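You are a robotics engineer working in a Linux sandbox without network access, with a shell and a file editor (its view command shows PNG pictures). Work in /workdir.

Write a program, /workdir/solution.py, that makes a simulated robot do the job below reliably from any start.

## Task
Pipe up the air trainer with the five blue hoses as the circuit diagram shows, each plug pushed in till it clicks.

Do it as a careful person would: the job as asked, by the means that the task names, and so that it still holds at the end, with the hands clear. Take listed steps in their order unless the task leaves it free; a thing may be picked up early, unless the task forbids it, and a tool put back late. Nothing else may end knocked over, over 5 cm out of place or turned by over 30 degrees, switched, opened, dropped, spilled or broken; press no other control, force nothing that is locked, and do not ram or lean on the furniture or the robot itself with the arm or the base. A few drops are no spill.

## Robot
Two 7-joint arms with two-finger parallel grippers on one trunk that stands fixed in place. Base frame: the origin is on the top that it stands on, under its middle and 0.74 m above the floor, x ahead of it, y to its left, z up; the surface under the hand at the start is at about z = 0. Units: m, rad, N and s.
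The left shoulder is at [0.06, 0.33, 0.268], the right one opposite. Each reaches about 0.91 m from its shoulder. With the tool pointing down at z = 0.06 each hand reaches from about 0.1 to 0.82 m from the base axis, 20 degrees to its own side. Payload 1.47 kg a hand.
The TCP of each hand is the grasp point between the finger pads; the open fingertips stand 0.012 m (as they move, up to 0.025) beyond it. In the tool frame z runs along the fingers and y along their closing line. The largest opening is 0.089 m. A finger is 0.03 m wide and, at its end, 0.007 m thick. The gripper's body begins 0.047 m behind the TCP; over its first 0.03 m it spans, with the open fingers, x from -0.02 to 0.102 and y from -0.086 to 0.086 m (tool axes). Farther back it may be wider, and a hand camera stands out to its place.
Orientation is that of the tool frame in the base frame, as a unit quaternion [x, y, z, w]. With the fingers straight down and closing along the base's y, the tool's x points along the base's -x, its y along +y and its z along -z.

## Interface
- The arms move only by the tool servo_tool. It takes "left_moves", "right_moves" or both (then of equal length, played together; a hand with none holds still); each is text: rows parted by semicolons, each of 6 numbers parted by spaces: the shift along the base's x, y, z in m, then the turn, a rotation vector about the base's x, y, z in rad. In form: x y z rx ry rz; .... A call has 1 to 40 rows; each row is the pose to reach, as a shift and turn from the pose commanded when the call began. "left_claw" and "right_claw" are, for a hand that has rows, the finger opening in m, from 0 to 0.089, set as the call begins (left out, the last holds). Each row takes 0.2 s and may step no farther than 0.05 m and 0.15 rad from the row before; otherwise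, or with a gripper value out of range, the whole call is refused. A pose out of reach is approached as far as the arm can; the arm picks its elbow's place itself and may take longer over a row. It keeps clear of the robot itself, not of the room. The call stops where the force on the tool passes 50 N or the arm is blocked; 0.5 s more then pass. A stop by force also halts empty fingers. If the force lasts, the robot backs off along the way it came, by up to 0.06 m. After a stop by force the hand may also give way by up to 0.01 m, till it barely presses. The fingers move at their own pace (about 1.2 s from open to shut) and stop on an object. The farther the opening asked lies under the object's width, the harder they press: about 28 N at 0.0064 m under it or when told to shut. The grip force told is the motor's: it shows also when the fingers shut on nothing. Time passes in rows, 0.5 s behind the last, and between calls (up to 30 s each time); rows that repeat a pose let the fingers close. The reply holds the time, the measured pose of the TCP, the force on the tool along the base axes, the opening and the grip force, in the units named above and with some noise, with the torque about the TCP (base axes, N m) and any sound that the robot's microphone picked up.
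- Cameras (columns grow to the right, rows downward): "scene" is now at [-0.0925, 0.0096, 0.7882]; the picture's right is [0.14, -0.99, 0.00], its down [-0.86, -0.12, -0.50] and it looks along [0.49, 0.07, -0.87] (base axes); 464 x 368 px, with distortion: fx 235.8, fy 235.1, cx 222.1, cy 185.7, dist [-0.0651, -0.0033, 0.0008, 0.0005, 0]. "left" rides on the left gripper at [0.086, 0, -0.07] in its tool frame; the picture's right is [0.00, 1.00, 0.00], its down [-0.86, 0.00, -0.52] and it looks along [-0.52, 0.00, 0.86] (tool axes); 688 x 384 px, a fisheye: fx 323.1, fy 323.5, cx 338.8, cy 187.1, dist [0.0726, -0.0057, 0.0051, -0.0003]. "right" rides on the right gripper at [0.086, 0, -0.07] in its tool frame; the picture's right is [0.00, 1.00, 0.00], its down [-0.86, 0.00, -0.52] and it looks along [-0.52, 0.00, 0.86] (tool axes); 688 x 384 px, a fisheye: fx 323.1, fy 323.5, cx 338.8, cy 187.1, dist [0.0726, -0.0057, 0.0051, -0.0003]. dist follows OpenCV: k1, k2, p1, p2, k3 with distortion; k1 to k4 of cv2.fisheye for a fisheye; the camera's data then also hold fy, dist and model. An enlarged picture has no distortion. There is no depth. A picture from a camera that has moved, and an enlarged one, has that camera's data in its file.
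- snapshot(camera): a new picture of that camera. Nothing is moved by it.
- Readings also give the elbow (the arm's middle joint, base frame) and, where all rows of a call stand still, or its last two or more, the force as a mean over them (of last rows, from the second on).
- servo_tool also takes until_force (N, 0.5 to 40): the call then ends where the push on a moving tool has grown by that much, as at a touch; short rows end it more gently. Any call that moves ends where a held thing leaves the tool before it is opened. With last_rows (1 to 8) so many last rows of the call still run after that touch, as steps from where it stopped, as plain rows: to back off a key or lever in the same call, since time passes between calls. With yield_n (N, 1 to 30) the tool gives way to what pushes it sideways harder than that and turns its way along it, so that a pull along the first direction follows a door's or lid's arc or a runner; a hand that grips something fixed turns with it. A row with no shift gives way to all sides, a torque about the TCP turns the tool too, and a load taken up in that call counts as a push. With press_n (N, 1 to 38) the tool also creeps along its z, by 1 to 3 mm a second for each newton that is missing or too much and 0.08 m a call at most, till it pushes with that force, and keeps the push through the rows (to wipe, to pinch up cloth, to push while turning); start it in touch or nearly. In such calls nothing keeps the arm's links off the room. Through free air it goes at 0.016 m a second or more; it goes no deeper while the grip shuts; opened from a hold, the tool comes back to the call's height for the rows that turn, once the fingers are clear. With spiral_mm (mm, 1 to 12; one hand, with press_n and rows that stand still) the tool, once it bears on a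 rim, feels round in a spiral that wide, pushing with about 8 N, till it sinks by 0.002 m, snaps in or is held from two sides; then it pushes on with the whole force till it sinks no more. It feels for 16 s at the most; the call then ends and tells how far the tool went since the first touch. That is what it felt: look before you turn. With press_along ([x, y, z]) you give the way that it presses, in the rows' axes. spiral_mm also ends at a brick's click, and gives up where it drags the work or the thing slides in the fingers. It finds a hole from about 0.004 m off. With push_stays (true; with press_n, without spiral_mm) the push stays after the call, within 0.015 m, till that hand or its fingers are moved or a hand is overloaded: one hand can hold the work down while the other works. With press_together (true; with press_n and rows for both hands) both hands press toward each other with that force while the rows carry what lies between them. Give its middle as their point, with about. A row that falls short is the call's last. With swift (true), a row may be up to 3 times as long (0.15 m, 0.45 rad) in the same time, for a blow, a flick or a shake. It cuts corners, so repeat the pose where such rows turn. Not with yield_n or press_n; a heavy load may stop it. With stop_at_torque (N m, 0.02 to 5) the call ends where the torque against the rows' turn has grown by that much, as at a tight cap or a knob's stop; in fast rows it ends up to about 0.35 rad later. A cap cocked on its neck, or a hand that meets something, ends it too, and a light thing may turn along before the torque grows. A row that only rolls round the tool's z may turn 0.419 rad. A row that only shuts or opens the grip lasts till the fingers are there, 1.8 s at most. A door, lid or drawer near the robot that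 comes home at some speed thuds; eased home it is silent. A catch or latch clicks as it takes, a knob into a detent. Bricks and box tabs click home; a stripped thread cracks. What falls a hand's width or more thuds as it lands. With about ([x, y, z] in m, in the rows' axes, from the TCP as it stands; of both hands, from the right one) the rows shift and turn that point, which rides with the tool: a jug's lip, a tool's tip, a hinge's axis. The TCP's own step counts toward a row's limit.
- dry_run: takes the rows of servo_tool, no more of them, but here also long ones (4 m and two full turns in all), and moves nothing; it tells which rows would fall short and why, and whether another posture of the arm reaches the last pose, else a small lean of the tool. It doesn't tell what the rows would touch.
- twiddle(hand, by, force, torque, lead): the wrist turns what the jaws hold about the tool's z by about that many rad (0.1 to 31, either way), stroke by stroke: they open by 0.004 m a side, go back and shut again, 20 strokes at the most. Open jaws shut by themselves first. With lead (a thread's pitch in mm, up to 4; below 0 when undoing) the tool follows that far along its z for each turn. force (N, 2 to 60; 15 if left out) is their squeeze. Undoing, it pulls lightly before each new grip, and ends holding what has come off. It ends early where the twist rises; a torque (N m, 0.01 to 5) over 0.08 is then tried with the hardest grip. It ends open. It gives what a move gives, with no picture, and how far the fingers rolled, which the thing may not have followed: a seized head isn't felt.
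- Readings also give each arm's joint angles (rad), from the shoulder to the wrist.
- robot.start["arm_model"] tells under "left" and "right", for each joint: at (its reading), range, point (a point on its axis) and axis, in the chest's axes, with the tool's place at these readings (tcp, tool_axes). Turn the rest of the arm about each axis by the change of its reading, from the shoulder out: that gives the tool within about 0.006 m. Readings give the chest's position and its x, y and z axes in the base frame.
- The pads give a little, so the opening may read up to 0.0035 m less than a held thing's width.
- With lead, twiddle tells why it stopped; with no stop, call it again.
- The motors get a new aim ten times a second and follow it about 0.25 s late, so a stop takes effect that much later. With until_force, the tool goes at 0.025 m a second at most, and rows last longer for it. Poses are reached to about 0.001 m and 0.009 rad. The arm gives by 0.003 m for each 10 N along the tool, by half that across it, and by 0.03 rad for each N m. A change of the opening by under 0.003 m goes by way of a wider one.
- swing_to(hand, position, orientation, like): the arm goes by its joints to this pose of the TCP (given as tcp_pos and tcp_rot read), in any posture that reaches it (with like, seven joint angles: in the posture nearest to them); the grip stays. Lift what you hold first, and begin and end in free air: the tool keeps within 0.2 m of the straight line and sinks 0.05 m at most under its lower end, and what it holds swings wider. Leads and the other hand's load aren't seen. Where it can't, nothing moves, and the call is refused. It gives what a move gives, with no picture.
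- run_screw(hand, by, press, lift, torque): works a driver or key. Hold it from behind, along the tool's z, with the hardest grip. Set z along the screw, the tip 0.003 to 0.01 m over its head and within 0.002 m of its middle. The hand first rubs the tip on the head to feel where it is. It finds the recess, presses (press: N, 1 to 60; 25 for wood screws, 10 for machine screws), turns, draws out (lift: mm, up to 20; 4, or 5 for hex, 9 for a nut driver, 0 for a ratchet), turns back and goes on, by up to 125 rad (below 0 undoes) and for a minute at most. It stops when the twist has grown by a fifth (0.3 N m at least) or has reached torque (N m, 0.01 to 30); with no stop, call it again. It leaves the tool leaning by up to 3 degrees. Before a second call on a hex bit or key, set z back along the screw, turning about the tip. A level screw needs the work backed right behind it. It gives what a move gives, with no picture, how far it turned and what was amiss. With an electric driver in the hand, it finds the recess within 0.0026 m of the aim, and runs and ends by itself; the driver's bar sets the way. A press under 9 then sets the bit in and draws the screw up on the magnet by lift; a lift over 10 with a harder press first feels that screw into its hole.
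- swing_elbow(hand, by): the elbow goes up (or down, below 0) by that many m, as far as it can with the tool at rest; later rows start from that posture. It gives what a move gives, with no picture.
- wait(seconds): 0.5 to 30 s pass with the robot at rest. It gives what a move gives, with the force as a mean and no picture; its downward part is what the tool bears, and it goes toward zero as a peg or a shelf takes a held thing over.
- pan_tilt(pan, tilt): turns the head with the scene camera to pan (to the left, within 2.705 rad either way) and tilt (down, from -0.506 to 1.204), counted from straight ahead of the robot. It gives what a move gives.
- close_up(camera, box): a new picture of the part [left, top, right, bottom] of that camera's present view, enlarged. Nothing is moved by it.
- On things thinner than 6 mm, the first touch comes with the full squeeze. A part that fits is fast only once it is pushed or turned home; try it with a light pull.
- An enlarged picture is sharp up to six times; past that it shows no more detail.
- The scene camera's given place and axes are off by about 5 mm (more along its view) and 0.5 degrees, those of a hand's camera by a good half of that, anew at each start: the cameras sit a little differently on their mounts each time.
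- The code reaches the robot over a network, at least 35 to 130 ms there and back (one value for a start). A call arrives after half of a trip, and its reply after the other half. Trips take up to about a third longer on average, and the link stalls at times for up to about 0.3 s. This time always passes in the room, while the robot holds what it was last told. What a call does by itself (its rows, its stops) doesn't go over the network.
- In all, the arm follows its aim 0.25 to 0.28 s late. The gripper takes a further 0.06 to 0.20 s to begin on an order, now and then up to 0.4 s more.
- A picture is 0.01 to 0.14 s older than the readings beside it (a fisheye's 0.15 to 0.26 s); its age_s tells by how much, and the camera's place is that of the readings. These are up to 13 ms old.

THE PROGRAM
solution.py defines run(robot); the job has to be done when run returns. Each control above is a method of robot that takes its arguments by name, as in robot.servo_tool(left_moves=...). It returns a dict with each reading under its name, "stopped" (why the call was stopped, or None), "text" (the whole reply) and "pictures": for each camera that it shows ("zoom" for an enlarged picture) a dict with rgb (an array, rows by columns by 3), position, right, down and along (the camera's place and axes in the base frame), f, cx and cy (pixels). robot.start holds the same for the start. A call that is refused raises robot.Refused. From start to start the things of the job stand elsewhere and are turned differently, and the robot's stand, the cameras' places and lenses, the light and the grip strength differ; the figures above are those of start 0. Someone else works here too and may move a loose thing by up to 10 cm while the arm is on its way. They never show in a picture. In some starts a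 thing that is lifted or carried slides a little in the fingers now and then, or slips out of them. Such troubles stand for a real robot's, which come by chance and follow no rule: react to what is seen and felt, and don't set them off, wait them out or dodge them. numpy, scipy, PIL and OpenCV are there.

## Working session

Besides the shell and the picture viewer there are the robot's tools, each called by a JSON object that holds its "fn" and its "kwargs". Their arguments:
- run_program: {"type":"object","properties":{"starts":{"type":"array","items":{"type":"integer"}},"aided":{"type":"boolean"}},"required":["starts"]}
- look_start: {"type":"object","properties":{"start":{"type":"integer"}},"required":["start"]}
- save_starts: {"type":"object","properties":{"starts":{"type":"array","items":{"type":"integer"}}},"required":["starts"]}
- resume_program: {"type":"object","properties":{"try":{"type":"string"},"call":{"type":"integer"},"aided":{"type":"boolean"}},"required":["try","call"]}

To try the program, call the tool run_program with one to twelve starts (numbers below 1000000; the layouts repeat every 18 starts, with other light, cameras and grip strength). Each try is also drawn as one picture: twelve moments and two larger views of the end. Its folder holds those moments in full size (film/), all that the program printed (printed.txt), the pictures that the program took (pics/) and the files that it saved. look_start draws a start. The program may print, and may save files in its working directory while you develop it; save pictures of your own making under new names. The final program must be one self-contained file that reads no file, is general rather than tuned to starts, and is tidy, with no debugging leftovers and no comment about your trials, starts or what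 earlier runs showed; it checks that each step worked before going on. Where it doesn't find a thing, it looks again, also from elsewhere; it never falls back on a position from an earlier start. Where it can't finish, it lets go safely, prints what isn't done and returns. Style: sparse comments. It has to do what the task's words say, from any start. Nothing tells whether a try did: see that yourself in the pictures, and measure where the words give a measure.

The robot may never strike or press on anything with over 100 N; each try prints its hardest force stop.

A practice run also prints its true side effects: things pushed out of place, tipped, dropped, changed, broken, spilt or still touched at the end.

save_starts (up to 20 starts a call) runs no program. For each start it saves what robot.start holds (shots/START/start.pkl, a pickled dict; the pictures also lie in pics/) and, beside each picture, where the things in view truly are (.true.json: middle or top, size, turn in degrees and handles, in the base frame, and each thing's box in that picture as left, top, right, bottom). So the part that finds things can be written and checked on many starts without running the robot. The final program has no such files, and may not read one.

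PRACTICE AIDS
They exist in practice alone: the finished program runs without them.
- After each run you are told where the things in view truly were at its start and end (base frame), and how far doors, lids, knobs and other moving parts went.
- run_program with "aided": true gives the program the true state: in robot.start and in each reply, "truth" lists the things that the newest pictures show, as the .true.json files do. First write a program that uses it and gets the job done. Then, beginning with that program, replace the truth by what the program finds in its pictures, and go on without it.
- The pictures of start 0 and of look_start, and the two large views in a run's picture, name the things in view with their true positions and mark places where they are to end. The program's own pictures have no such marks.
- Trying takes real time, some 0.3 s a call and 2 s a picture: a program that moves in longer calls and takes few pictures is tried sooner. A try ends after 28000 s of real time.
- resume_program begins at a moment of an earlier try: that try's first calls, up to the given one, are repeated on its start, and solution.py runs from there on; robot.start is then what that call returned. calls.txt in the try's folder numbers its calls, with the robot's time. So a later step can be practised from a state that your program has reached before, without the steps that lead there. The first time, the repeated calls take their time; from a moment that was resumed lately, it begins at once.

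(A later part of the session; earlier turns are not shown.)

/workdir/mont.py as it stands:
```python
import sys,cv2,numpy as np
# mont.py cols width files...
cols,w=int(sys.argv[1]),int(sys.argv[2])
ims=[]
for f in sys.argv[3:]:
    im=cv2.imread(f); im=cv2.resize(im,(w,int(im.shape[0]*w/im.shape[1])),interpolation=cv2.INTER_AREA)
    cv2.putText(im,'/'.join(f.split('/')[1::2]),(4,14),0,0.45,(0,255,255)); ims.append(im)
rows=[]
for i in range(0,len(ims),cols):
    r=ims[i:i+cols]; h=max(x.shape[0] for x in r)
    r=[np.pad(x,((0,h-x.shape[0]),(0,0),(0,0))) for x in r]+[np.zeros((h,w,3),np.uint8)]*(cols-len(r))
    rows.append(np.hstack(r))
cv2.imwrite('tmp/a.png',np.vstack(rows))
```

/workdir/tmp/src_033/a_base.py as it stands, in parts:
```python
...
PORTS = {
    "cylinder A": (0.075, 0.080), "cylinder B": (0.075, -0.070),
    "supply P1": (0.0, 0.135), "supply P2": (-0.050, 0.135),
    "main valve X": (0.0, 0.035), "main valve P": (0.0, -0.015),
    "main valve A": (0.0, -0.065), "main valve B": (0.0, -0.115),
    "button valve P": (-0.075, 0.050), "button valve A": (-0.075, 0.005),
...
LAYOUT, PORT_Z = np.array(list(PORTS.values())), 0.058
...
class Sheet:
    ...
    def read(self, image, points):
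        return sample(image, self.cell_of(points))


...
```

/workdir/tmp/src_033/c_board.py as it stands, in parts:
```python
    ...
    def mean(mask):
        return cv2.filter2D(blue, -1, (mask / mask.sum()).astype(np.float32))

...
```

{"fn": "run_program", "kwargs": {"starts": [90,91,92,93,94,95,96,97,98,99,100,101]}}

```text
start 90: the program ran to its end; ended at 1211 s after 557 calls; force stops 0; side effects: none; picture: runs/033_start90/film.png
truly, at the start (base frame, m): air hose middle [0.314, 0.615, 0.003]; hose plug middle [0.211, 0.602, 0.006], turned 87.0 degrees; hose plug middle [0.213, 0.638, 0.006], turned -93.0 degrees; air hose middle [0.413, 0.539, 0.003]; hose plug middle [0.309, 0.538, 0.006], turned 81.0 degrees; hose plug middle [0.314, 0.573, 0.006], turned -99.0 degrees; air hose middle [0.345, -0.418, 0.003]; hose plug middle [0.238, -0.42, 0.006], turned 68.0 degrees; hose plug middle [0.252, -0.387, 0.006], turned -112.0 degrees; air hose middle [0.504, -0.419, 0.003]; hose plug middle [0.419, -0.479, 0.006], turned 115.0 degrees; hose plug middle [0.404, -0.446, 0.006], turned -67.0 degrees; air hose middle [0.582, -0.277, 0.003]; hose plug middle [0.602, -0.175, 0.006], turned -21.0 degrees; hose plug middle [0.635, -0.188, 0.006], turned 159.0 degrees; red air button middle [0.265, 0.052, 0.052], slid to -0.0 (shut 0.0, open 0.003)
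truly, at the end (base frame, m): air hose middle [0.349, 0.026, 0.073]; hose plug middle [0.418, 0.078, 0.066], turned -75.0 degrees; hose plug middle [0.355, 0.017, 0.066], turned 164.0 degrees; air hose middle [0.393, 0.12, 0.086]; hose plug middle [0.344, 0.065, 0.066], turned -63.0 degrees; hose plug middle [0.383, 0.224, 0.066], turned 164.0 degrees; air hose middle [0.257, 0.158, 0.091]; hose plug middle [0.321, 0.163, 0.066], turned 92.0 degrees; hose plug middle [0.255, 0.116, 0.066], turned -170.0 degrees; air hose middle [0.21, 0.226, 0.075]; hose plug middle [0.249, 0.248, 0.066], turned 92.0 degrees; hose plug middle [0.244, 0.16, 0.066], turned 106.0 degrees; air hose middle [0.31, 0.161, 0.099]; hose plug middle [0.297, 0.26, 0.066], turned 54.0 degrees; hose plug middle [0.332, 0.114, 0.066], turned 160.0 degrees
truly, parts that move: red air button slides from 0 (shut) to 3 (open) mm: -0 at the start, -0 to -0 on the way, -0 at the end
All five hoses have clicked in at both ends.

start 91: the program ran to its end; ended at 1354 s after 618 calls; force stops 0; side effects: none; picture: runs/033_start91/film.png
truly, at the start (base frame, m): air hose middle [0.349, 0.512, 0.003]; air hose middle [0.425, 0.447, 0.003]; hose plug middle [0.324, 0.424, 0.006], turned 93.0 degrees; hose plug middle [0.322, 0.461, 0.006], turned -88.0 degrees; air hose middle [0.239, -0.537, 0.007]; hose plug middle [0.135, -0.531, 0.006], turned 72.0 degrees; hose plug middle [0.146, -0.497, 0.006], turned -107.0 degrees; air hose middle [0.303, -0.553, 0.003]; hose plug middle [0.206, -0.514, 0.006], turned 57.0 degrees; hose plug middle [0.225, -0.483, 0.006], turned -123.0 degrees; air hose middle [0.496, -0.352, 0.003]; hose plug middle [0.466, -0.252, 0.006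], turned 7.0 degrees; hose plug middle [0.502, -0.248, 0.006], turned -173.0 degrees; circuit diagram middle [0.553, 0.002, 0.133], turned -92.0 degrees; air trainer middle [0.222, 0.01, 0.029], turned -109.0 degrees; red air button middle [0.127, -0.021, 0.052], slid to -0.0 (shut 0.0, open 0.003)
truly, at the end (base frame, m): air hose middle [0.216, -0.11, 0.069]; hose plug middle [0.271, -0.08, 0.066], turned 129.0 degrees; hose plug middle [0.185, -0.099, 0.066], turned 41.0 degrees; air hose middle [0.278, -0.021, 0.08]; hose plug middle [0.202, -0.051, 0.066], turned -52.0 degrees; hose plug middle [0.319, 0.062, 0.066], turned 128.0 degrees; air hose middle [0.271, 0.073, 0.085]; hose plug middle [0.266, 0.138, 0.066], turned -140.0 degrees; hose plug middle [0.217, -0.004, 0.066], turned -17.0 degrees; air hose middle [0.202, 0.102, 0.07]; hose plug middle [0.167, 0.082, 0.066], turned -110.0 degrees; hose plug middle [0.218, 0.154, 0.066], turned -139.0 degrees; air hose middle [0.183, 0.093, 0.101]; hose plug middle [0.153, 0.039, 0.066], turned -170.0 degrees; hose plug middle [0.233, 0.043, 0.066], turned 70.0 degrees
truly, parts that move: red air button slides from 0 (shut) to 3 (open) mm: -0 at the start, -0 to -0 on the way, -0 at the end
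Trying again: the left hand ended 0.005 m and 0.00 rad short (stopped in row 7 (left hand): the held thing left the tool; the commanded pose is now the measured one).
Trying again: the left arm was stopped (stopped (left hand): the held thing left the tool; the commanded pose is now the measured one).
All five hoses have clicked in at both ends.

start 92: the program ran to its end; ended at 1114 s after 539 calls; force stops 0; side effects: none; picture: runs/033_start92/film.png
truly, at the start (base frame, m): air hose middle [0.34, 0.493, 0.003]; hose plug middle [0.234, 0.503, 0.006], turned 62.0 degrees; hose plug middle [0.251, 0.535, 0.006], turned -118.0 degrees; air hose middle [0.495, 0.386, 0.003]; hose plug middle [0.399, 0.425, 0.006], turned 58.0 degrees; hose plug middle [0.418, 0.456, 0.006], turned -129.0 degrees; air hose middle [0.272, -0.366, 0.003]; hose plug middle [0.193, -0.434, 0.006], turned 121.0 degrees; hose plug middle [0.174, -0.403, 0.006], turned -59.0 degrees; air hose middle [0.302, -0.548, 0.003]; hose plug middle [0.198, -0.55, 0.006], turned 81.0 degrees; hose plug middle [0.204, -0.514, 0.006], turned -99.0 degrees; air hose middle [0.455, -0.384, 0.003]; hose plug middle [0.498, -0.289, 0.006], turned -35.0 degrees; hose plug middle [0.528, -0.31, 0.006], turned 145.0 degrees; air trainer middle [0.316, 0.005, 0.029], turned -78.0 degrees
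truly, at the end (base frame, m): air hose middle [0.383, -0.003, 0.085]; hose plug middle [0.33, -0.058, 0.066], turned -63.0 degrees; hose plug middle [0.372, 0.099, 0.066], turned 180.0 degrees; air hose middle [0.334, -0.096, 0.073]; hose plug middle [0.404, -0.047, 0.066], turned -76.0 degrees; hose plug middle [0.34, -0.107, 0.066], turned 161.0 degrees; air hose middle [0.319, 0.044, 0.074]; hose plug middle [0.319, -0.01, 0.066], turned -24.0 degrees; hose plug middle [0.287, 0.137, 0.066], turned -101.0 degrees; air hose middle [0.246, 0.055, 0.073]; hose plug middle [0.238, 0.126, 0.066], turned 62.0 degrees; hose plug middle [0.232, 0.038, 0.066], turned 162.0 degrees; air hose middle [0.247, 0.041, 0.104]; hose plug middle [0.241, -0.006, 0.066], turned -17.0 degrees; hose plug middle [0.308, 0.039, 0.066], turned -94.0 degrees
truly, parts that move: red air button slides from 0 (shut) to 3 (open) mm: -0 at the start, -0 to -0 on the way, -0 at the end
Trying again: the left arm was stopped (stopped (left hand): the held thing left the tool; the commanded pose is now the measured one).
All five hoses have clicked in at both ends.

start 93: the program ran to its end; ended at 1293 s after 597 calls; force stops 0; side effects: none; picture: runs/033_start93/film.png
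truly, at the start (base frame, m): air hose middle [0.277, 0.558, 0.003]; hose plug middle [0.173, 0.568, 0.006], turned 75.0 degrees; hose plug middle [0.183, 0.603, 0.006], turned -106.0 degrees; air hose middle [0.383, 0.511, 0.004]; hose plug middle [0.279, 0.511, 0.006], turned 80.0 degrees; hose plug middle [0.285, 0.547, 0.006], turned 63.0 degrees; air hose middle [0.262, -0.314, 0.003]; hose plug middle [0.177, -0.374, 0.006], turned 116.0 degrees; hose plug middle [0.162, -0.342, 0.006], turned -64.0 degrees; air hose middle [0.366, -0.457, 0.003]; hose plug middle [0.262, -0.451, 0.006], turned 77.0 degrees; hose plug middle [0.27, -0.416, 0.006], turned -103.0 degrees; air hose middle [0.565, -0.358, 0.003]; hose plug middle [0.533, -0.259, 0.006], turned 8.0 degrees; hose plug middle [0.569, -0.254, 0.006], turned -172.0 degrees; red air button middle [0.224, -0.069, 0.052], slid to -0.0 (shut 0.0, open 0.003)
truly, at the end (base frame, m): air hose middle [0.322, -0.133, 0.077]; hose plug middle [0.379, -0.073, 0.066], turned -58.0 degrees; hose plug middle [0.306, -0.121, 0.067], turned 121.0 degrees; air hose middle [0.361, -0.026, 0.084]; hose plug middle [0.373, 0.077, 0.066], turned -57.0 degrees; hose plug middle [0.304, -0.071, 0.066], turned 117.0 degrees; air hose middle [0.322, 0.066, 0.084]; hose plug middle [0.296, 0.129, 0.066], turned -136.0 degrees; hose plug middle [0.302, -0.021, 0.066], turned 75.0 degrees; air hose middle [0.241, 0.06, 0.106]; hose plug middle [0.3, 0.029, 0.066], turned -98.0 degrees; hose plug middle [0.226, -0.004, 0.066], turned 32.0 degrees; air hose middle [0.244, 0.047, 0.082]; hose plug middle [0.246, 0.127, 0.066], turned 39.0 degrees; hose plug middle [0.225, 0.041, 0.066], turned 154.0 degrees
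truly, parts that move: red air button slides from 0 (shut) to 3 (open) mm: -0 at the start, -0 to -0 on the way, -0 at the end
All five hoses have clicked in at both ends.

start 94: the program ran to its end; ended at 1353 s after 660 calls; force stops 0; side effects: none; picture: runs/033_start94/film.png
truly, at the start (base frame, m): air hose middle [0.408, 0.445, 0.003]; hose plug middle [0.308, 0.419, 0.006], turned -83.0 degrees; hose plug middle [0.304, 0.456, 0.006], turned -86.0 degrees; air hose middle [0.366, 0.394, 0.004]; hose plug middle [0.274, 0.344, 0.006], turned 109.0 degrees; hose plug middle [0.263, 0.378, 0.006], turned -69.0 degrees; air hose middle [0.234, -0.582, 0.004]; hose plug middle [0.14, -0.611, 0.006], turned 112.0 degrees; hose plug middle [0.127, -0.578, 0.006], turned -68.0 degrees; air hose middle [0.314, -0.533, 0.003]; hose plug middle [0.226, -0.59, 0.006], turned 114.0 degrees; hose plug middle [0.212, -0.557, 0.006], turned -67.0 degrees; air hose middle [0.491, -0.488, 0.003]; circuit diagram middle [0.551, -0.126, 0.133], turned -95.0 degrees; air trainer middle [0.284, -0.088, 0.029], turned -84.0 degrees; red air button middle [0.211, -0.155, 0.052], slid to -0.0 (shut 0.0, open 0.003)
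truly, at the end (base frame, m): air hose middle [0.308, -0.058, 0.092]; hose plug middle [0.291, -0.152, 0.066], turned 112.0 degrees; hose plug middle [0.351, -0.001, 0.066], turned 33.0 degrees; air hose middle [0.286, -0.188, 0.076]; hose plug middle [0.296, -0.202, 0.066], turned -23.0 degrees; hose plug middle [0.366, -0.15, 0.066], turned 98.0 degrees; air hose middle [0.216, -0.031, 0.072]; hose plug middle [0.221, 0.042, 0.066], turned 45.0 degrees; hose plug middle [0.205, -0.045, 0.066], turned 157.0 degrees; air hose middle [0.232, -0.059, 0.094]; hose plug middle [0.281, -0.053, 0.066], turned 86.0 degrees; hose plug middle [0.209, -0.09, 0.067], turned -174.0 degrees; air hose middle [0.294, -0.02, 0.075]; hose plug middle [0.271, 0.047, 0.066], turned -146.0 degrees; hose plug middle [0.286, -0.103, 0.066], turned 94.0 degrees; red air button middle [0.211, -0.155, 0.052], slid to -0.0 (shut 0.0, open 0.003)
truly, parts that move: red air button slides from 0 (shut) to 3 (open) mm: -0 at the start, -0 to -0 on the way, -0 at the end
Trying again: the left fingers missed the hose.
Trying again: the left fingers missed the hose.
All five hoses have clicked in at both ends.

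start 95: the program ran to its end; ended at 1275 s after 582 calls; force stops 0; side effects: none; picture: runs/033_start95/film.png
truly, at the start (base frame, m): air hose middle [0.438, 0.543, 0.003]; hose plug middle [0.335, 0.527, 0.006], turned 89.0 degrees; hose plug middle [0.335, 0.563, 0.006], turned -91.0 degrees; air hose middle [0.421, 0.468, 0.003]; hose plug middle [0.32, 0.444, 0.006], turned 94.0 degrees; hose plug middle [0.318, 0.48, 0.006], turned -86.0 degrees; air hose middle [0.233, -0.552, 0.003]; hose plug middle [0.13, -0.538, 0.006], turned 72.0 degrees; hose plug middle [0.141, -0.503, 0.006], turned -108.0 degrees; air hose middle [0.415, -0.599, 0.002]; hose plug middle [0.315, -0.585, 0.006], turned 80.0 degrees; hose plug middle [0.32, -0.548, 0.006], turned 72.0 degrees; air hose middle [0.52, -0.367, 0.003]; hose plug middle [0.497, -0.265, 0.006], turned 3.0 degrees; hose plug middle [0.533, -0.264, 0.006], turned -178.0 degrees; circuit diagram middle [0.56, -0.001, 0.133], turned -91.0 degrees
truly, at the end (base frame, m): air hose middle [0.245, -0.174, 0.069]; hose plug middle [0.299, -0.14, 0.066], turned 137.0 degrees; hose plug middle [0.214, -0.161, 0.066], turned 72.0 degrees; air hose middle [0.306, -0.081, 0.079]; hose plug middle [0.229, -0.113, 0.066], turned -46.0 degrees; hose plug middle [0.344, 0.003, 0.066], turned 132.0 degrees; air hose middle [0.211, 0.009, 0.071]; hose plug middle [0.178, -0.024, 0.066], turned -47.0 degrees; hose plug middle [0.259, -0.018, 0.067], turned -104.0 degrees; air hose middle [0.234, 0.058, 0.075]; hose plug middle [0.241, 0.092, 0.066], turned -129.0 degrees; hose plug middle [0.192, 0.019, 0.066], turned 73.0 degrees; air hose middle [0.266, -0.006, 0.085]; hose plug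 middle [0.289, 0.078, 0.066], turned 56.0 degrees; hose plug middle [0.244, -0.066, 0.066], turned 129.0 degrees
truly, parts that move: red air button slides from 0 (shut) to 3 (open) mm: -0 at the start, -0 to -0 on the way, -0 at the end
All five hoses have clicked in at both ends.

start 96: the program ran to its end; ended at 1175 s after 541 calls; force stops 0; side effects: none; picture: runs/033_start96/film.png
truly, at the start (base frame, m): air hose middle [0.319, 0.478, 0.003]; air hose middle [0.442, 0.411, 0.003]; hose plug middle [0.345, 0.374, 0.006], turned 100.0 degrees; hose plug middle [0.338, 0.41, 0.006], turned -80.0 degrees; air hose middle [0.312, -0.506, 0.005]; hose plug middle [0.194, -0.5, 0.006], turned 81.0 degrees; hose plug middle [0.235, -0.456, 0.006], turned 78.0 degrees; air hose middle [0.347, -0.524, 0.003]; hose plug middle [0.263, -0.584, 0.006], turned 115.0 degrees; hose plug middle [0.247, -0.552, 0.006], turned 106.0 degrees; air hose middle [0.534, -0.491, 0.003]; hose plug middle [0.525, -0.387, 0.006], turned -5.0 degrees; hose plug middle [0.561, -0.39, 0.006], turned 175.0 degrees; circuit diagram middle [0.613, -0.082, 0.133], turned -89.0 degrees; air trainer middle [0.285, -0.052, 0.029], turned -87.0 degrees; red air button middle [0.208, -0.116, 0.052], slid to -0.0 (shut 0.0, open 0.003)
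truly, at the end (base frame, m): air hose middle [0.321, -0.164, 0.07]; hose plug middle [0.291, -0.167, 0.067], turned -147.0 degrees; hose plug middle [0.364, -0.119, 0.066], turned -70.0 degrees; air hose middle [0.316, -0.021, 0.094]; hose plug middle [0.289, -0.117, 0.066], turned 117.0 degrees; hose plug middle [0.357, 0.031, 0.066], turned 31.0 degrees; air hose middle [0.308, 0.014, 0.085]; hose plug middle [0.286, -0.067, 0.066], turned -144.0 degrees; hose plug middle [0.279, 0.082, 0.066], turned 35.0 degrees; air hose middle [0.226, 0.0, 0.081]; hose plug middle [0.229, 0.08, 0.066], turned 40.0 degrees; hose plug middle [0.208, -0.006, 0.066], turned 155.0 degrees; air hose middle [0.226, -0.003, 0.103]; hose plug middle [0.284, -0.018, 0.066], turned 80.0 degrees; hose plug middle [0.21, -0.051, 0.066], turned 153.0 degrees
truly, parts that move: red air button slides from 0 (shut) to 3 (open) mm: -0 at the start, -0 to -0 on the way, -0 at the end
All five hoses have clicked in at both ends.

start 97: the program ran to its end; ended at 1336 s after 609 calls; force stops 0; side effects: none; picture: runs/033_start97/film.png
truly, at the start (base frame, m): air hose middle [0.221, 0.47, 0.003]; hose plug middle [0.128, 0.518, 0.006], turned 55.0 degrees; hose plug middle [0.15, 0.547, 0.006], turned 52.0 degrees; air hose middle [0.273, 0.466, 0.005]; hose plug middle [0.18, 0.424, 0.006], turned -75.0 degrees; hose plug middle [0.167, 0.454, 0.006], turned 90.0 degrees; air hose middle [0.184, -0.449, 0.003]; hose plug middle [0.08, -0.459, 0.006], turned 86.0 degrees; hose plug middle [0.083, -0.423, 0.006], turned -94.0 degrees; air hose middle [0.185, -0.579, 0.003]; hose plug middle [0.08, -0.584, 0.006], turned 83.0 degrees; hose plug middle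 [0.085, -0.548, 0.006], turned -97.0 degrees; air hose middle [0.461, -0.398, 0.003]; hose plug middle [0.453, -0.295, 0.006], turned -5.0 degrees; hose plug middle [0.489, -0.298, 0.006], turned 174.0 degrees; circuit diagram middle [0.503, -0.039, 0.133], turned -88.0 degrees
truly, at the end (base frame, m): air hose middle [0.217, -0.119, 0.068]; hose plug middle [0.269, -0.074, 0.066], turned 111.0 degrees; hose plug middle [0.187, -0.106, 0.066], turned 76.0 degrees; air hose middle [0.24, 0.046, 0.086]; hose plug middle [0.204, -0.007, 0.067], turned -63.0 degrees; hose plug middle [0.23, 0.141, 0.066], turned 143.0 degrees; air hose middle [0.263, 0.014, 0.091]; hose plug middle [0.294, 0.074, 0.066], turned -134.0 degrees; hose plug middle [0.196, -0.056, 0.066], turned 48.0 degrees; air hose middle [0.133, 0.106, 0.077]; hose plug middle [0.18, 0.149, 0.067], turned 28.0 degrees; hose plug middle [0.141, 0.07, 0.066], turned 111.0 degrees; air hose middle [0.165, 0.085, 0.104]; hose plug middle [0.134, 0.025, 0.066], turned -160.0 degrees; hose plug middle [0.213, 0.042, 0.066], turned 64.0 degrees
truly, parts that move: red air button slides from 0 (shut) to 3 (open) mm: -0 at the start, -0 to -0 on the way, -0 at the end
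Trying again: the right hand ended 0.163 m and 0.02 rad short (stopped in row 10 (right hand): the held thing left the tool; the commanded pose is now the measured one).
All five hoses have clicked in at both ends.

start 98: the program ran to its end; ended at 1148 s after 542 calls; force stops 0; side effects: none; picture: runs/033_start98/film.png
truly, at the start (base frame, m): air hose middle [0.397, 0.512, 0.003]; hose plug middle [0.293, 0.511, 0.006], turned -101.0 degrees; hose plug middle [0.299, 0.547, 0.006], turned -100.0 degrees; air hose middle [0.25, 0.499, 0.003]; air hose middle [0.232, -0.457, 0.003]; hose plug middle [0.13, -0.475, 0.006], turned 90.0 degrees; hose plug middle [0.13, -0.439, 0.006], turned -90.0 degrees; air hose middle [0.377, -0.591, 0.003]; hose plug middle [0.273, -0.588, 0.006], turned 78.0 degrees; hose plug middle [0.281, -0.552, 0.006], turned 79.0 degrees; air hose middle [0.432, -0.411, 0.003]; hose plug middle [0.441, -0.307, 0.006], turned -15.0 degrees; hose plug middle [0.476, -0.317, 0.006], turned 165.0 degrees; circuit diagram middle [0.503, 0.025, 0.133], turned -85.0 degrees; air trainer middle [0.219, 0.036, 0.029], turned -82.0 degrees; red air button middle [0.147, -0.034, 0.052], slid to -0.0 (shut 0.0, open 0.003)
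truly, at the end (base frame, m): air hose middle [0.282, 0.023, 0.084]; hose plug middle [0.282, 0.125, 0.066], turned -50.0 degrees; hose plug middle [0.227, -0.029, 0.066], turned 123.0 degrees; air hose middle [0.254, -0.082, 0.078]; hose plug middle [0.234, -0.078, 0.066], turned 36.0 degrees; hose plug middle [0.302, -0.023, 0.067], turned 110.0 degrees; air hose middle [0.224, 0.096, 0.08]; hose plug middle [0.221, 0.021, 0.066], turned -81.0 degrees; hose plug middle [0.201, 0.17, 0.066], turned 40.0 degrees; air hose middle [0.138, 0.076, 0.088]; hose plug middle [0.151, 0.163, 0.066], turned 45.0 degrees; hose plug middle [0.138, 0.076, 0.066], turned 158.0 degrees; air hose middle [0.144, 0.093, 0.116]; hose plug middle [0.143, 0.031, 0.066], turned -142.0 degrees; hose plug middle [0.214, 0.071, 0.066], turned 64.0 degrees
truly, parts that move: red air button slides from 0 (shut) to 3 (open) mm: -0 at the start, -0 to -0 on the way, -0 at the end
All five hoses have clicked in at both ends.

start 99: the program ran to its end; ended at 1254 s after 566 calls; force stops 0; side effects: none; picture: runs/033_start99/film.png
truly, at the start (base frame, m): air hose middle [0.385, 0.603, 0.003]; hose plug middle [0.288, 0.565, 0.006], turned 102.0 degrees; hose plug middle [0.281, 0.6, 0.006], turned -78.0 degrees; air hose middle [0.325, 0.514, 0.003]; hose plug middle [0.221, 0.51, 0.006], turned 82.0 degrees; hose plug middle [0.226, 0.546, 0.006], turned -98.0 degrees; air hose middle [0.243, -0.445, 0.008]; hose plug middle [0.139, -0.432, 0.006], turned 70.0 degrees; hose plug middle [0.151, -0.398, 0.006], turned 71.0 degrees; air hose middle [0.326, -0.414, 0.003]; hose plug middle [0.234, -0.462, 0.006], turned 107.0 degrees; hose plug middle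 [0.223, -0.428, 0.006], turned -77.0 degrees; air hose middle [0.54, -0.346, 0.003]; hose plug middle [0.512, -0.246, 0.006], turned 6.0 degrees; hose plug middle [0.548, -0.242, 0.006], turned -174.0 degrees; circuit diagram middle [0.55, 0.012, 0.133], turned -93.0 degrees
truly, at the end (base frame, m): air hose middle [0.229, -0.083, 0.078]; hose plug middle [0.217, -0.065, 0.066], turned -41.0 degrees; hose plug middle [0.299, -0.034, 0.066], turned 120.0 degrees; air hose middle [0.271, 0.074, 0.086]; hose plug middle [0.326, 0.114, 0.066], turned -163.0 degrees; hose plug middle [0.226, -0.015, 0.066], turned -68.0 degrees; air hose middle [0.268, 0.108, 0.082]; hose plug middle [0.235, 0.034, 0.066], turned -100.0 degrees; hose plug middle [0.262, 0.181, 0.066], turned 34.0 degrees; air hose middle [0.193, 0.12, 0.072]; hose plug middle [0.213, 0.19, 0.066], turned 33.0 degrees; hose plug middle [0.173, 0.111, 0.066], turned 137.0 degrees; air hose middle [0.188, 0.125, 0.1]; hose plug middle [0.165, 0.067, 0.066], turned -161.0 degrees; hose plug middle [0.244, 0.083, 0.066], turned 70.0 degrees
truly, parts that move: red air button slides from 0 (shut) to 3 (open) mm: -0 at the start, -0 to -0 on the way, -0 at the end
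All five hoses have clicked in at both ends.

start 100: the program ran to its end; ended at 1046 s after 512 calls; force stops 0; side effects: none; picture: runs/033_start100/film.png
truly, at the start (base frame, m): air hose middle [0.472, 0.588, 0.004]; hose plug middle [0.372, 0.562, 0.006], turned -79.0 degrees; hose plug middle [0.368, 0.597, 0.006], turned -85.0 degrees; air hose middle [0.37, 0.542, 0.003]; hose plug middle [0.277, 0.497, 0.006], turned 106.0 degrees; hose plug middle [0.267, 0.532, 0.006], turned -74.0 degrees; air hose middle [0.415, -0.361, 0.003]; hose plug middle [0.34, -0.434, 0.006], turned 125.0 degrees; hose plug middle [0.32, -0.404, 0.006], turned -56.0 degrees; air hose middle [0.327, -0.47, 0.003]; hose plug middle [0.243, -0.52, 0.006], turned 127.0 degrees; hose plug middle [0.222, -0.491, 0.006], turned -54.0 degrees; air hose middle [0.546, -0.398, 0.003]; hose plug middle [0.51, -0.3, 0.006], turned 10.0 degrees; hose plug middle [0.546, -0.294, 0.006], turned -170.0 degrees; circuit diagram middle [0.617, 0.021, 0.133], turned -90.0 degrees
truly, at the end (base frame, m): air hose middle [0.37, -0.055, 0.068]; hose plug middle [0.401, 0.004, 0.066], turned 106.0 degrees; hose plug middle [0.341, -0.06, 0.066], turned 76.0 degrees; air hose middle [0.338, 0.074, 0.072]; hose plug middle [0.359, 0.148, 0.066], turned -134.0 degrees; hose plug middle [0.327, -0.012, 0.066], turned -63.0 degrees; air hose middle [0.244, 0.088, 0.093]; hose plug middle [0.299, 0.084, 0.066], turned 81.0 degrees; hose plug middle [0.236, 0.035, 0.066], turned 177.0 degrees; air hose middle [0.236, 0.097, 0.07]; hose plug middle [0.223, 0.166, 0.066], turned 50.0 degrees; hose plug middle [0.223, 0.078, 0.066], turned 166.0 degrees; air hose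 middle [0.305, 0.118, 0.072]; hose plug middle [0.313, 0.036, 0.066], turned -74.0 degrees; hose plug middle [0.271, 0.18, 0.066], turned 34.0 degrees
truly, parts that move: red air button slides from 0 (shut) to 3 (open) mm: -0 at the start, -0 to -0 on the way, -0 at the end
All five hoses have clicked in at both ends.

start 101: the program ran to its end; ended at 1388 s after 618 calls; force stops 0; side effects: none; picture: runs/033_start101/film.png
truly, at the start (base frame, m): air hose middle [0.23, 0.491, 0.003]; air hose middle [0.331, 0.431, 0.004]; hose plug middle [0.228, 0.442, 0.006], turned 74.0 degrees; hose plug middle [0.238, 0.476, 0.006], turned 54.0 degrees; air hose middle [0.285, -0.386, 0.003]; hose plug middle [0.191, -0.432, 0.006], turned 106.0 degrees; hose plug middle [0.181, -0.397, 0.006], turned -74.0 degrees; air hose middle [0.3, -0.544, 0.003]; hose plug middle [0.202, -0.51, 0.006], turned 61.0 degrees; hose plug middle [0.219, -0.479, 0.006], turned -119.0 degrees; air hose middle [0.503, -0.399, 0.003]; hose plug middle [0.521, -0.296, 0.006], turned -20.0 degrees; hose plug middle [0.555, -0.308, 0.006], turned 160.0 degrees; circuit diagram middle [0.557, -0.013, 0.133], turned -88.0 degrees; air trainer middle [0.228, -0.019, 0.029], turned -110.0 degrees; red air button middle [0.132, -0.048, 0.052], slid to -0.0 (shut 0.0, open 0.003)
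truly, at the end (base frame, m): air hose middle [0.199, -0.147, 0.081]; hose plug middle [0.189, -0.127, 0.066], turned -60.0 degrees; hose plug middle [0.275, -0.11, 0.066], turned 130.0 degrees; air hose middle [0.258, 0.014, 0.098]; hose plug middle [0.326, 0.031, 0.066], turned -161.0 degrees; hose plug middle [0.206, -0.08, 0.066], turned -41.0 degrees; air hose middle [0.266, 0.041, 0.076]; hose plug middle [0.223, -0.033, 0.066], turned -112.0 degrees; hose plug middle [0.274, 0.108, 0.066], turned 46.0 degrees; air hose middle [0.187, 0.129, 0.083]; hose plug middle [0.227, 0.125, 0.066], turned 41.0 degrees; hose plug middle [0.174, 0.054, 0.066], turned 99.0 degrees; air hose middle [0.192, 0.065, 0.103]; hose plug middle [0.159, 0.012, 0.066], turned -170.0 degrees; hose plug middle [0.24, 0.014, 0.066], turned 69.0 degrees
truly, parts that move: red air button slides from 0 (shut) to 3 (open) mm: -0 at the start, -0 to -0 on the way, -0 at the end
All five hoses have clicked in at both ends.
```

```bash
cd /workdir; ls runs/033_start91 runs/033_start91/film; ls runs/033_start91/pics | head -30; cat runs/033_start91/printed.txt; cat > chk.py <<'EOF'
import numpy as np, itertools
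exec(open('src/a_base.py').read())
ends={
90:[.418,.078,.355,.017,.344,.065,.383,.224,.321,.163,.255,.116,.249,.248,.244,.16,.297,.26,.332,.114],
91:[.271,-.08,.185,-.099,.202,-.051,.319,.062,.266,.138,.217,-.004,.167,.082,.218,.154,.153,.039,.233,.043],
92:[.33,-.058,.372,.099,.404,-.047,.34,-.107,.319,-.01,.287,.137,.238,.126,.232,.038,.241,-.006,.308,.039],
93:[.379,-.073,.306,-.121,.373,.077,.304,-.071,.296,.129,.302,-.021,.3,.029,.226,-.004,.246,.127,.225,.041],
94:[.291,-.152,.351,-.001,.296,-.202,.366,-.15,.221,.042,.205,-.045,.281,-.053,.209,-.09,.271,.047,.286,-.103],
95:[.299,-.14,.214,-.161,.229,-.113,.344,.003,.178,-.024,.259,-.018,.241,.092,.192,.019,.289,.078,.244,-.066],
96:[.291,-.167,.364,-.119,.289,-.117,.357,.031,.286,-.067,.279,.082,.229,.08,.208,-.006,.284,-.018,.21,-.051],
97:[.269,-.074,.187,-.106,.204,-.007,.23,.141,.294,.074,.196,-.056,.18,.149,.141,.07,.134,.025,.213,.042],
98:[.282,.125,.227,-.029,.234,-.078,.302,-.023,.221,.021,.201,.17,.151,.163,.138,.076,.143,.031,.214,.071],
99:[.217,-.065,.299,-.034,.326,.114,.226,-.015,.235,.034,.262,.181,.213,.19,.173,.111,.165,.067,.244,.083],
100:[.401,.004,.341,-.06,.359,.148,.327,-.012,.299,.084,.236,.035,.223,.166,.223,.078,.313,.036,.271,.18],
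101:[.189,-.127,.275,-.11,.326,.031,.206,-.08,.223,-.033,.274,.108,.227,.125,.174,.054,.159,.012,.24,.014]}
N=list(PORTS); M=LAYOUT@[1,1j]
for s,e in ends.items():
    p=np.reshape(e,(10,2))@[1,1j]
    best=min(((np.abs(((M-M.mean())*np.exp(1j*a)+p.mean())[None]-p[:,None]),a) for a in np.arange(-0.6,0.6,0.002)),key=lambda d:d[0].min(1).sum())[0]
    k=best.argmin(1)
    print(s,'max miss mm',round(best.min(1).max()*1000,1),sorted(tuple(sorted((N[k[i]],N[k[i+1]]))) for i in range(0,10,2)))
EOF
python3 chk.py
```

```text
runs/033_start91:
calls.txt
film
film.png
pics
printed.txt
solution.py

runs/033_start91/film:
00_0s.png
01_32s.png
02_75s.png
03_137s.png
04_224s.png
05_338s.png
06_529s.png
07_648s.png
08_787s.png
09_931s.png
10_1110s.png
11_1354s.png
000_left.json
000_left.png
000_right.json
000_right.png
000_scene.json
000_scene.png
004_scene.json
004_scene.png
008_scene.json
008_scene.png
009_scene.json
009_scene.png
010_zoom.json
010_zoom.png
011_scene.json
011_scene.png
012_zoom.json
012_zoom.png
016_zoom.json
016_zoom.png
020_zoom.json
020_zoom.png
023_zoom.json
023_zoom.png
029_zoom.json
029_zoom.png
033_zoom.json
033_zoom.png
036_zoom.json
036_zoom.png
Trying again: the left hand ended 0.005 m and 0.00 rad short (stopped in row 7 (left hand): the held thing left the tool; the commanded pose is now the measured one).
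Trying again: the left arm was stopped (stopped (left hand): the held thing left the tool; the commanded pose is now the measured one).
All five hoses have clicked in at both ends.
90 max miss mm 0.5 [('button valve A', 'main valve X'), ('button valve P', 'supply P2'), ('cylinder A', 'main valve A'), ('cylinder B', 'main valve B'), ('main valve P', 'supply P1')]
91 max miss mm 0.7 [('button valve A', 'main valve X'), ('button valve P', 'supply P2'), ('cylinder A', 'main valve A'), ('cylinder B', 'main valve B'), ('main valve P', 'supply P1')]
92 max miss mm 0.7 [('button valve A', 'main valve X'), ('button valve P', 'supply P2'), ('cylinder A', 'main valve A'), ('cylinder B', 'main valve B'), ('main valve P', 'supply P1')]
93 max miss mm 0.5 [('button valve A', 'main valve X'), ('button valve P', 'supply P2'), ('cylinder A', 'main valve A'), ('cylinder B', 'main valve B'), ('main valve P', 'supply P1')]
94 max miss mm 0.5 [('button valve A', 'main valve X'), ('button valve P', 'supply P2'), ('cylinder A', 'main valve A'), ('cylinder B', 'main valve B'), ('main valve P', 'supply P1')]
95 max miss mm 0.6 [('button valve A', 'main valve X'), ('button valve P', 'supply P2'), ('cylinder A', 'main valve A'), ('cylinder B', 'main valve B'), ('main valve P', 'supply P1')]
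96 max miss mm 0.5 [('button valve A', 'main valve X'), ('button valve P', 'supply P2'), ('cylinder A', 'main valve A'), ('cylinder B', 'main valve B'), ('main valve P', 'supply P1')]
97 max miss mm 0.5 [('button valve A', 'main valve X'), ('button valve P', 'supply P2'), ('cylinder A', 'main valve A'), ('cylinder B', 'main valve B'), ('main valve P', 'supply P1')]
98 max miss mm 0.7 [('button valve A', 'main valve X'), ('button valve P', 'supply P2'), ('cylinder A', 'main valve A'), ('cylinder B', 'main valve B'), ('main valve P', 'supply P1')]
99 max miss mm 0.5 [('button valve A', 'main valve X'), ('button valve P', 'supply P2'), ('cylinder A', 'main valve A'), ('cylinder B', 'main valve B'), ('main valve P', 'supply P1')]
100 max miss mm 0.7 [('button valve A', 'main valve X'), ('button valve P', 'supply P2'), ('cylinder A', 'main valve A'), ('cylinder B', 'main valve B'), ('main valve P', 'supply P1')]
101 max miss mm 0.7 [('button valve A', 'main valve X'), ('button valve P', 'supply P2'), ('cylinder A', 'main valve A'), ('cylinder B', 'main valve B'), ('main valve P', 'supply P1')]
```

View /workdir/runs/033_start91/film.png

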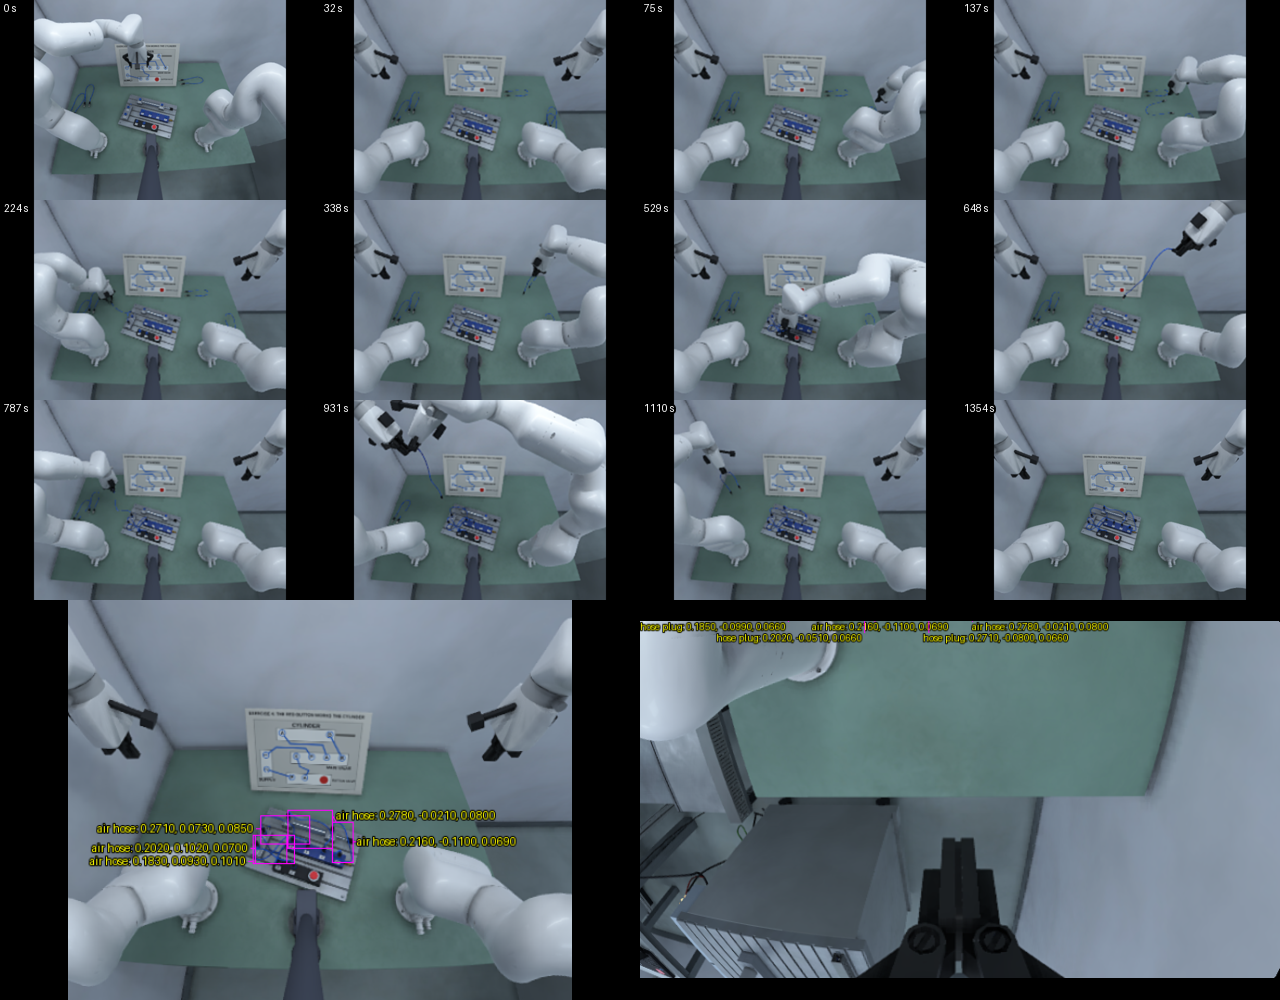

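```bash
cd /workdir; fs=""; for s in 90 91 92 93 94 95 96 97 98 99 100 101; do f=$(ls runs/033_start$s/pics/*_zoom.png | sed -n 2p); fs="$fs $f"; done; echo $fs; python3 mont.py 3 520 $fs; grep -n -i -E "left the tool|thud" runs/033_start9[127]/calls.txt | cut -c1-260; head -3 runs/033_start91/calls.txt | cut -c1-300
```

```text
runs/033_start90/pics/012_zoom.png runs/033_start91/pics/012_zoom.png runs/033_start92/pics/012_zoom.png runs/033_start93/pics/012_zoom.png runs/033_start94/pics/012_zoom.png runs/033_start95/pics/012_zoom.png runs/033_start96/pics/012_zoom.png runs/033_start97/pics/012_zoom.png runs/033_start98/pics/012_zoom.png runs/033_start99/pics/012_zoom.png runs/033_start100/pics/011_zoom.png runs/033_start101/pics/012_zoom.png
1 2.0 s servo_tool
2 3.2 s servo_tool
3 4.3 s pan_tilt
```

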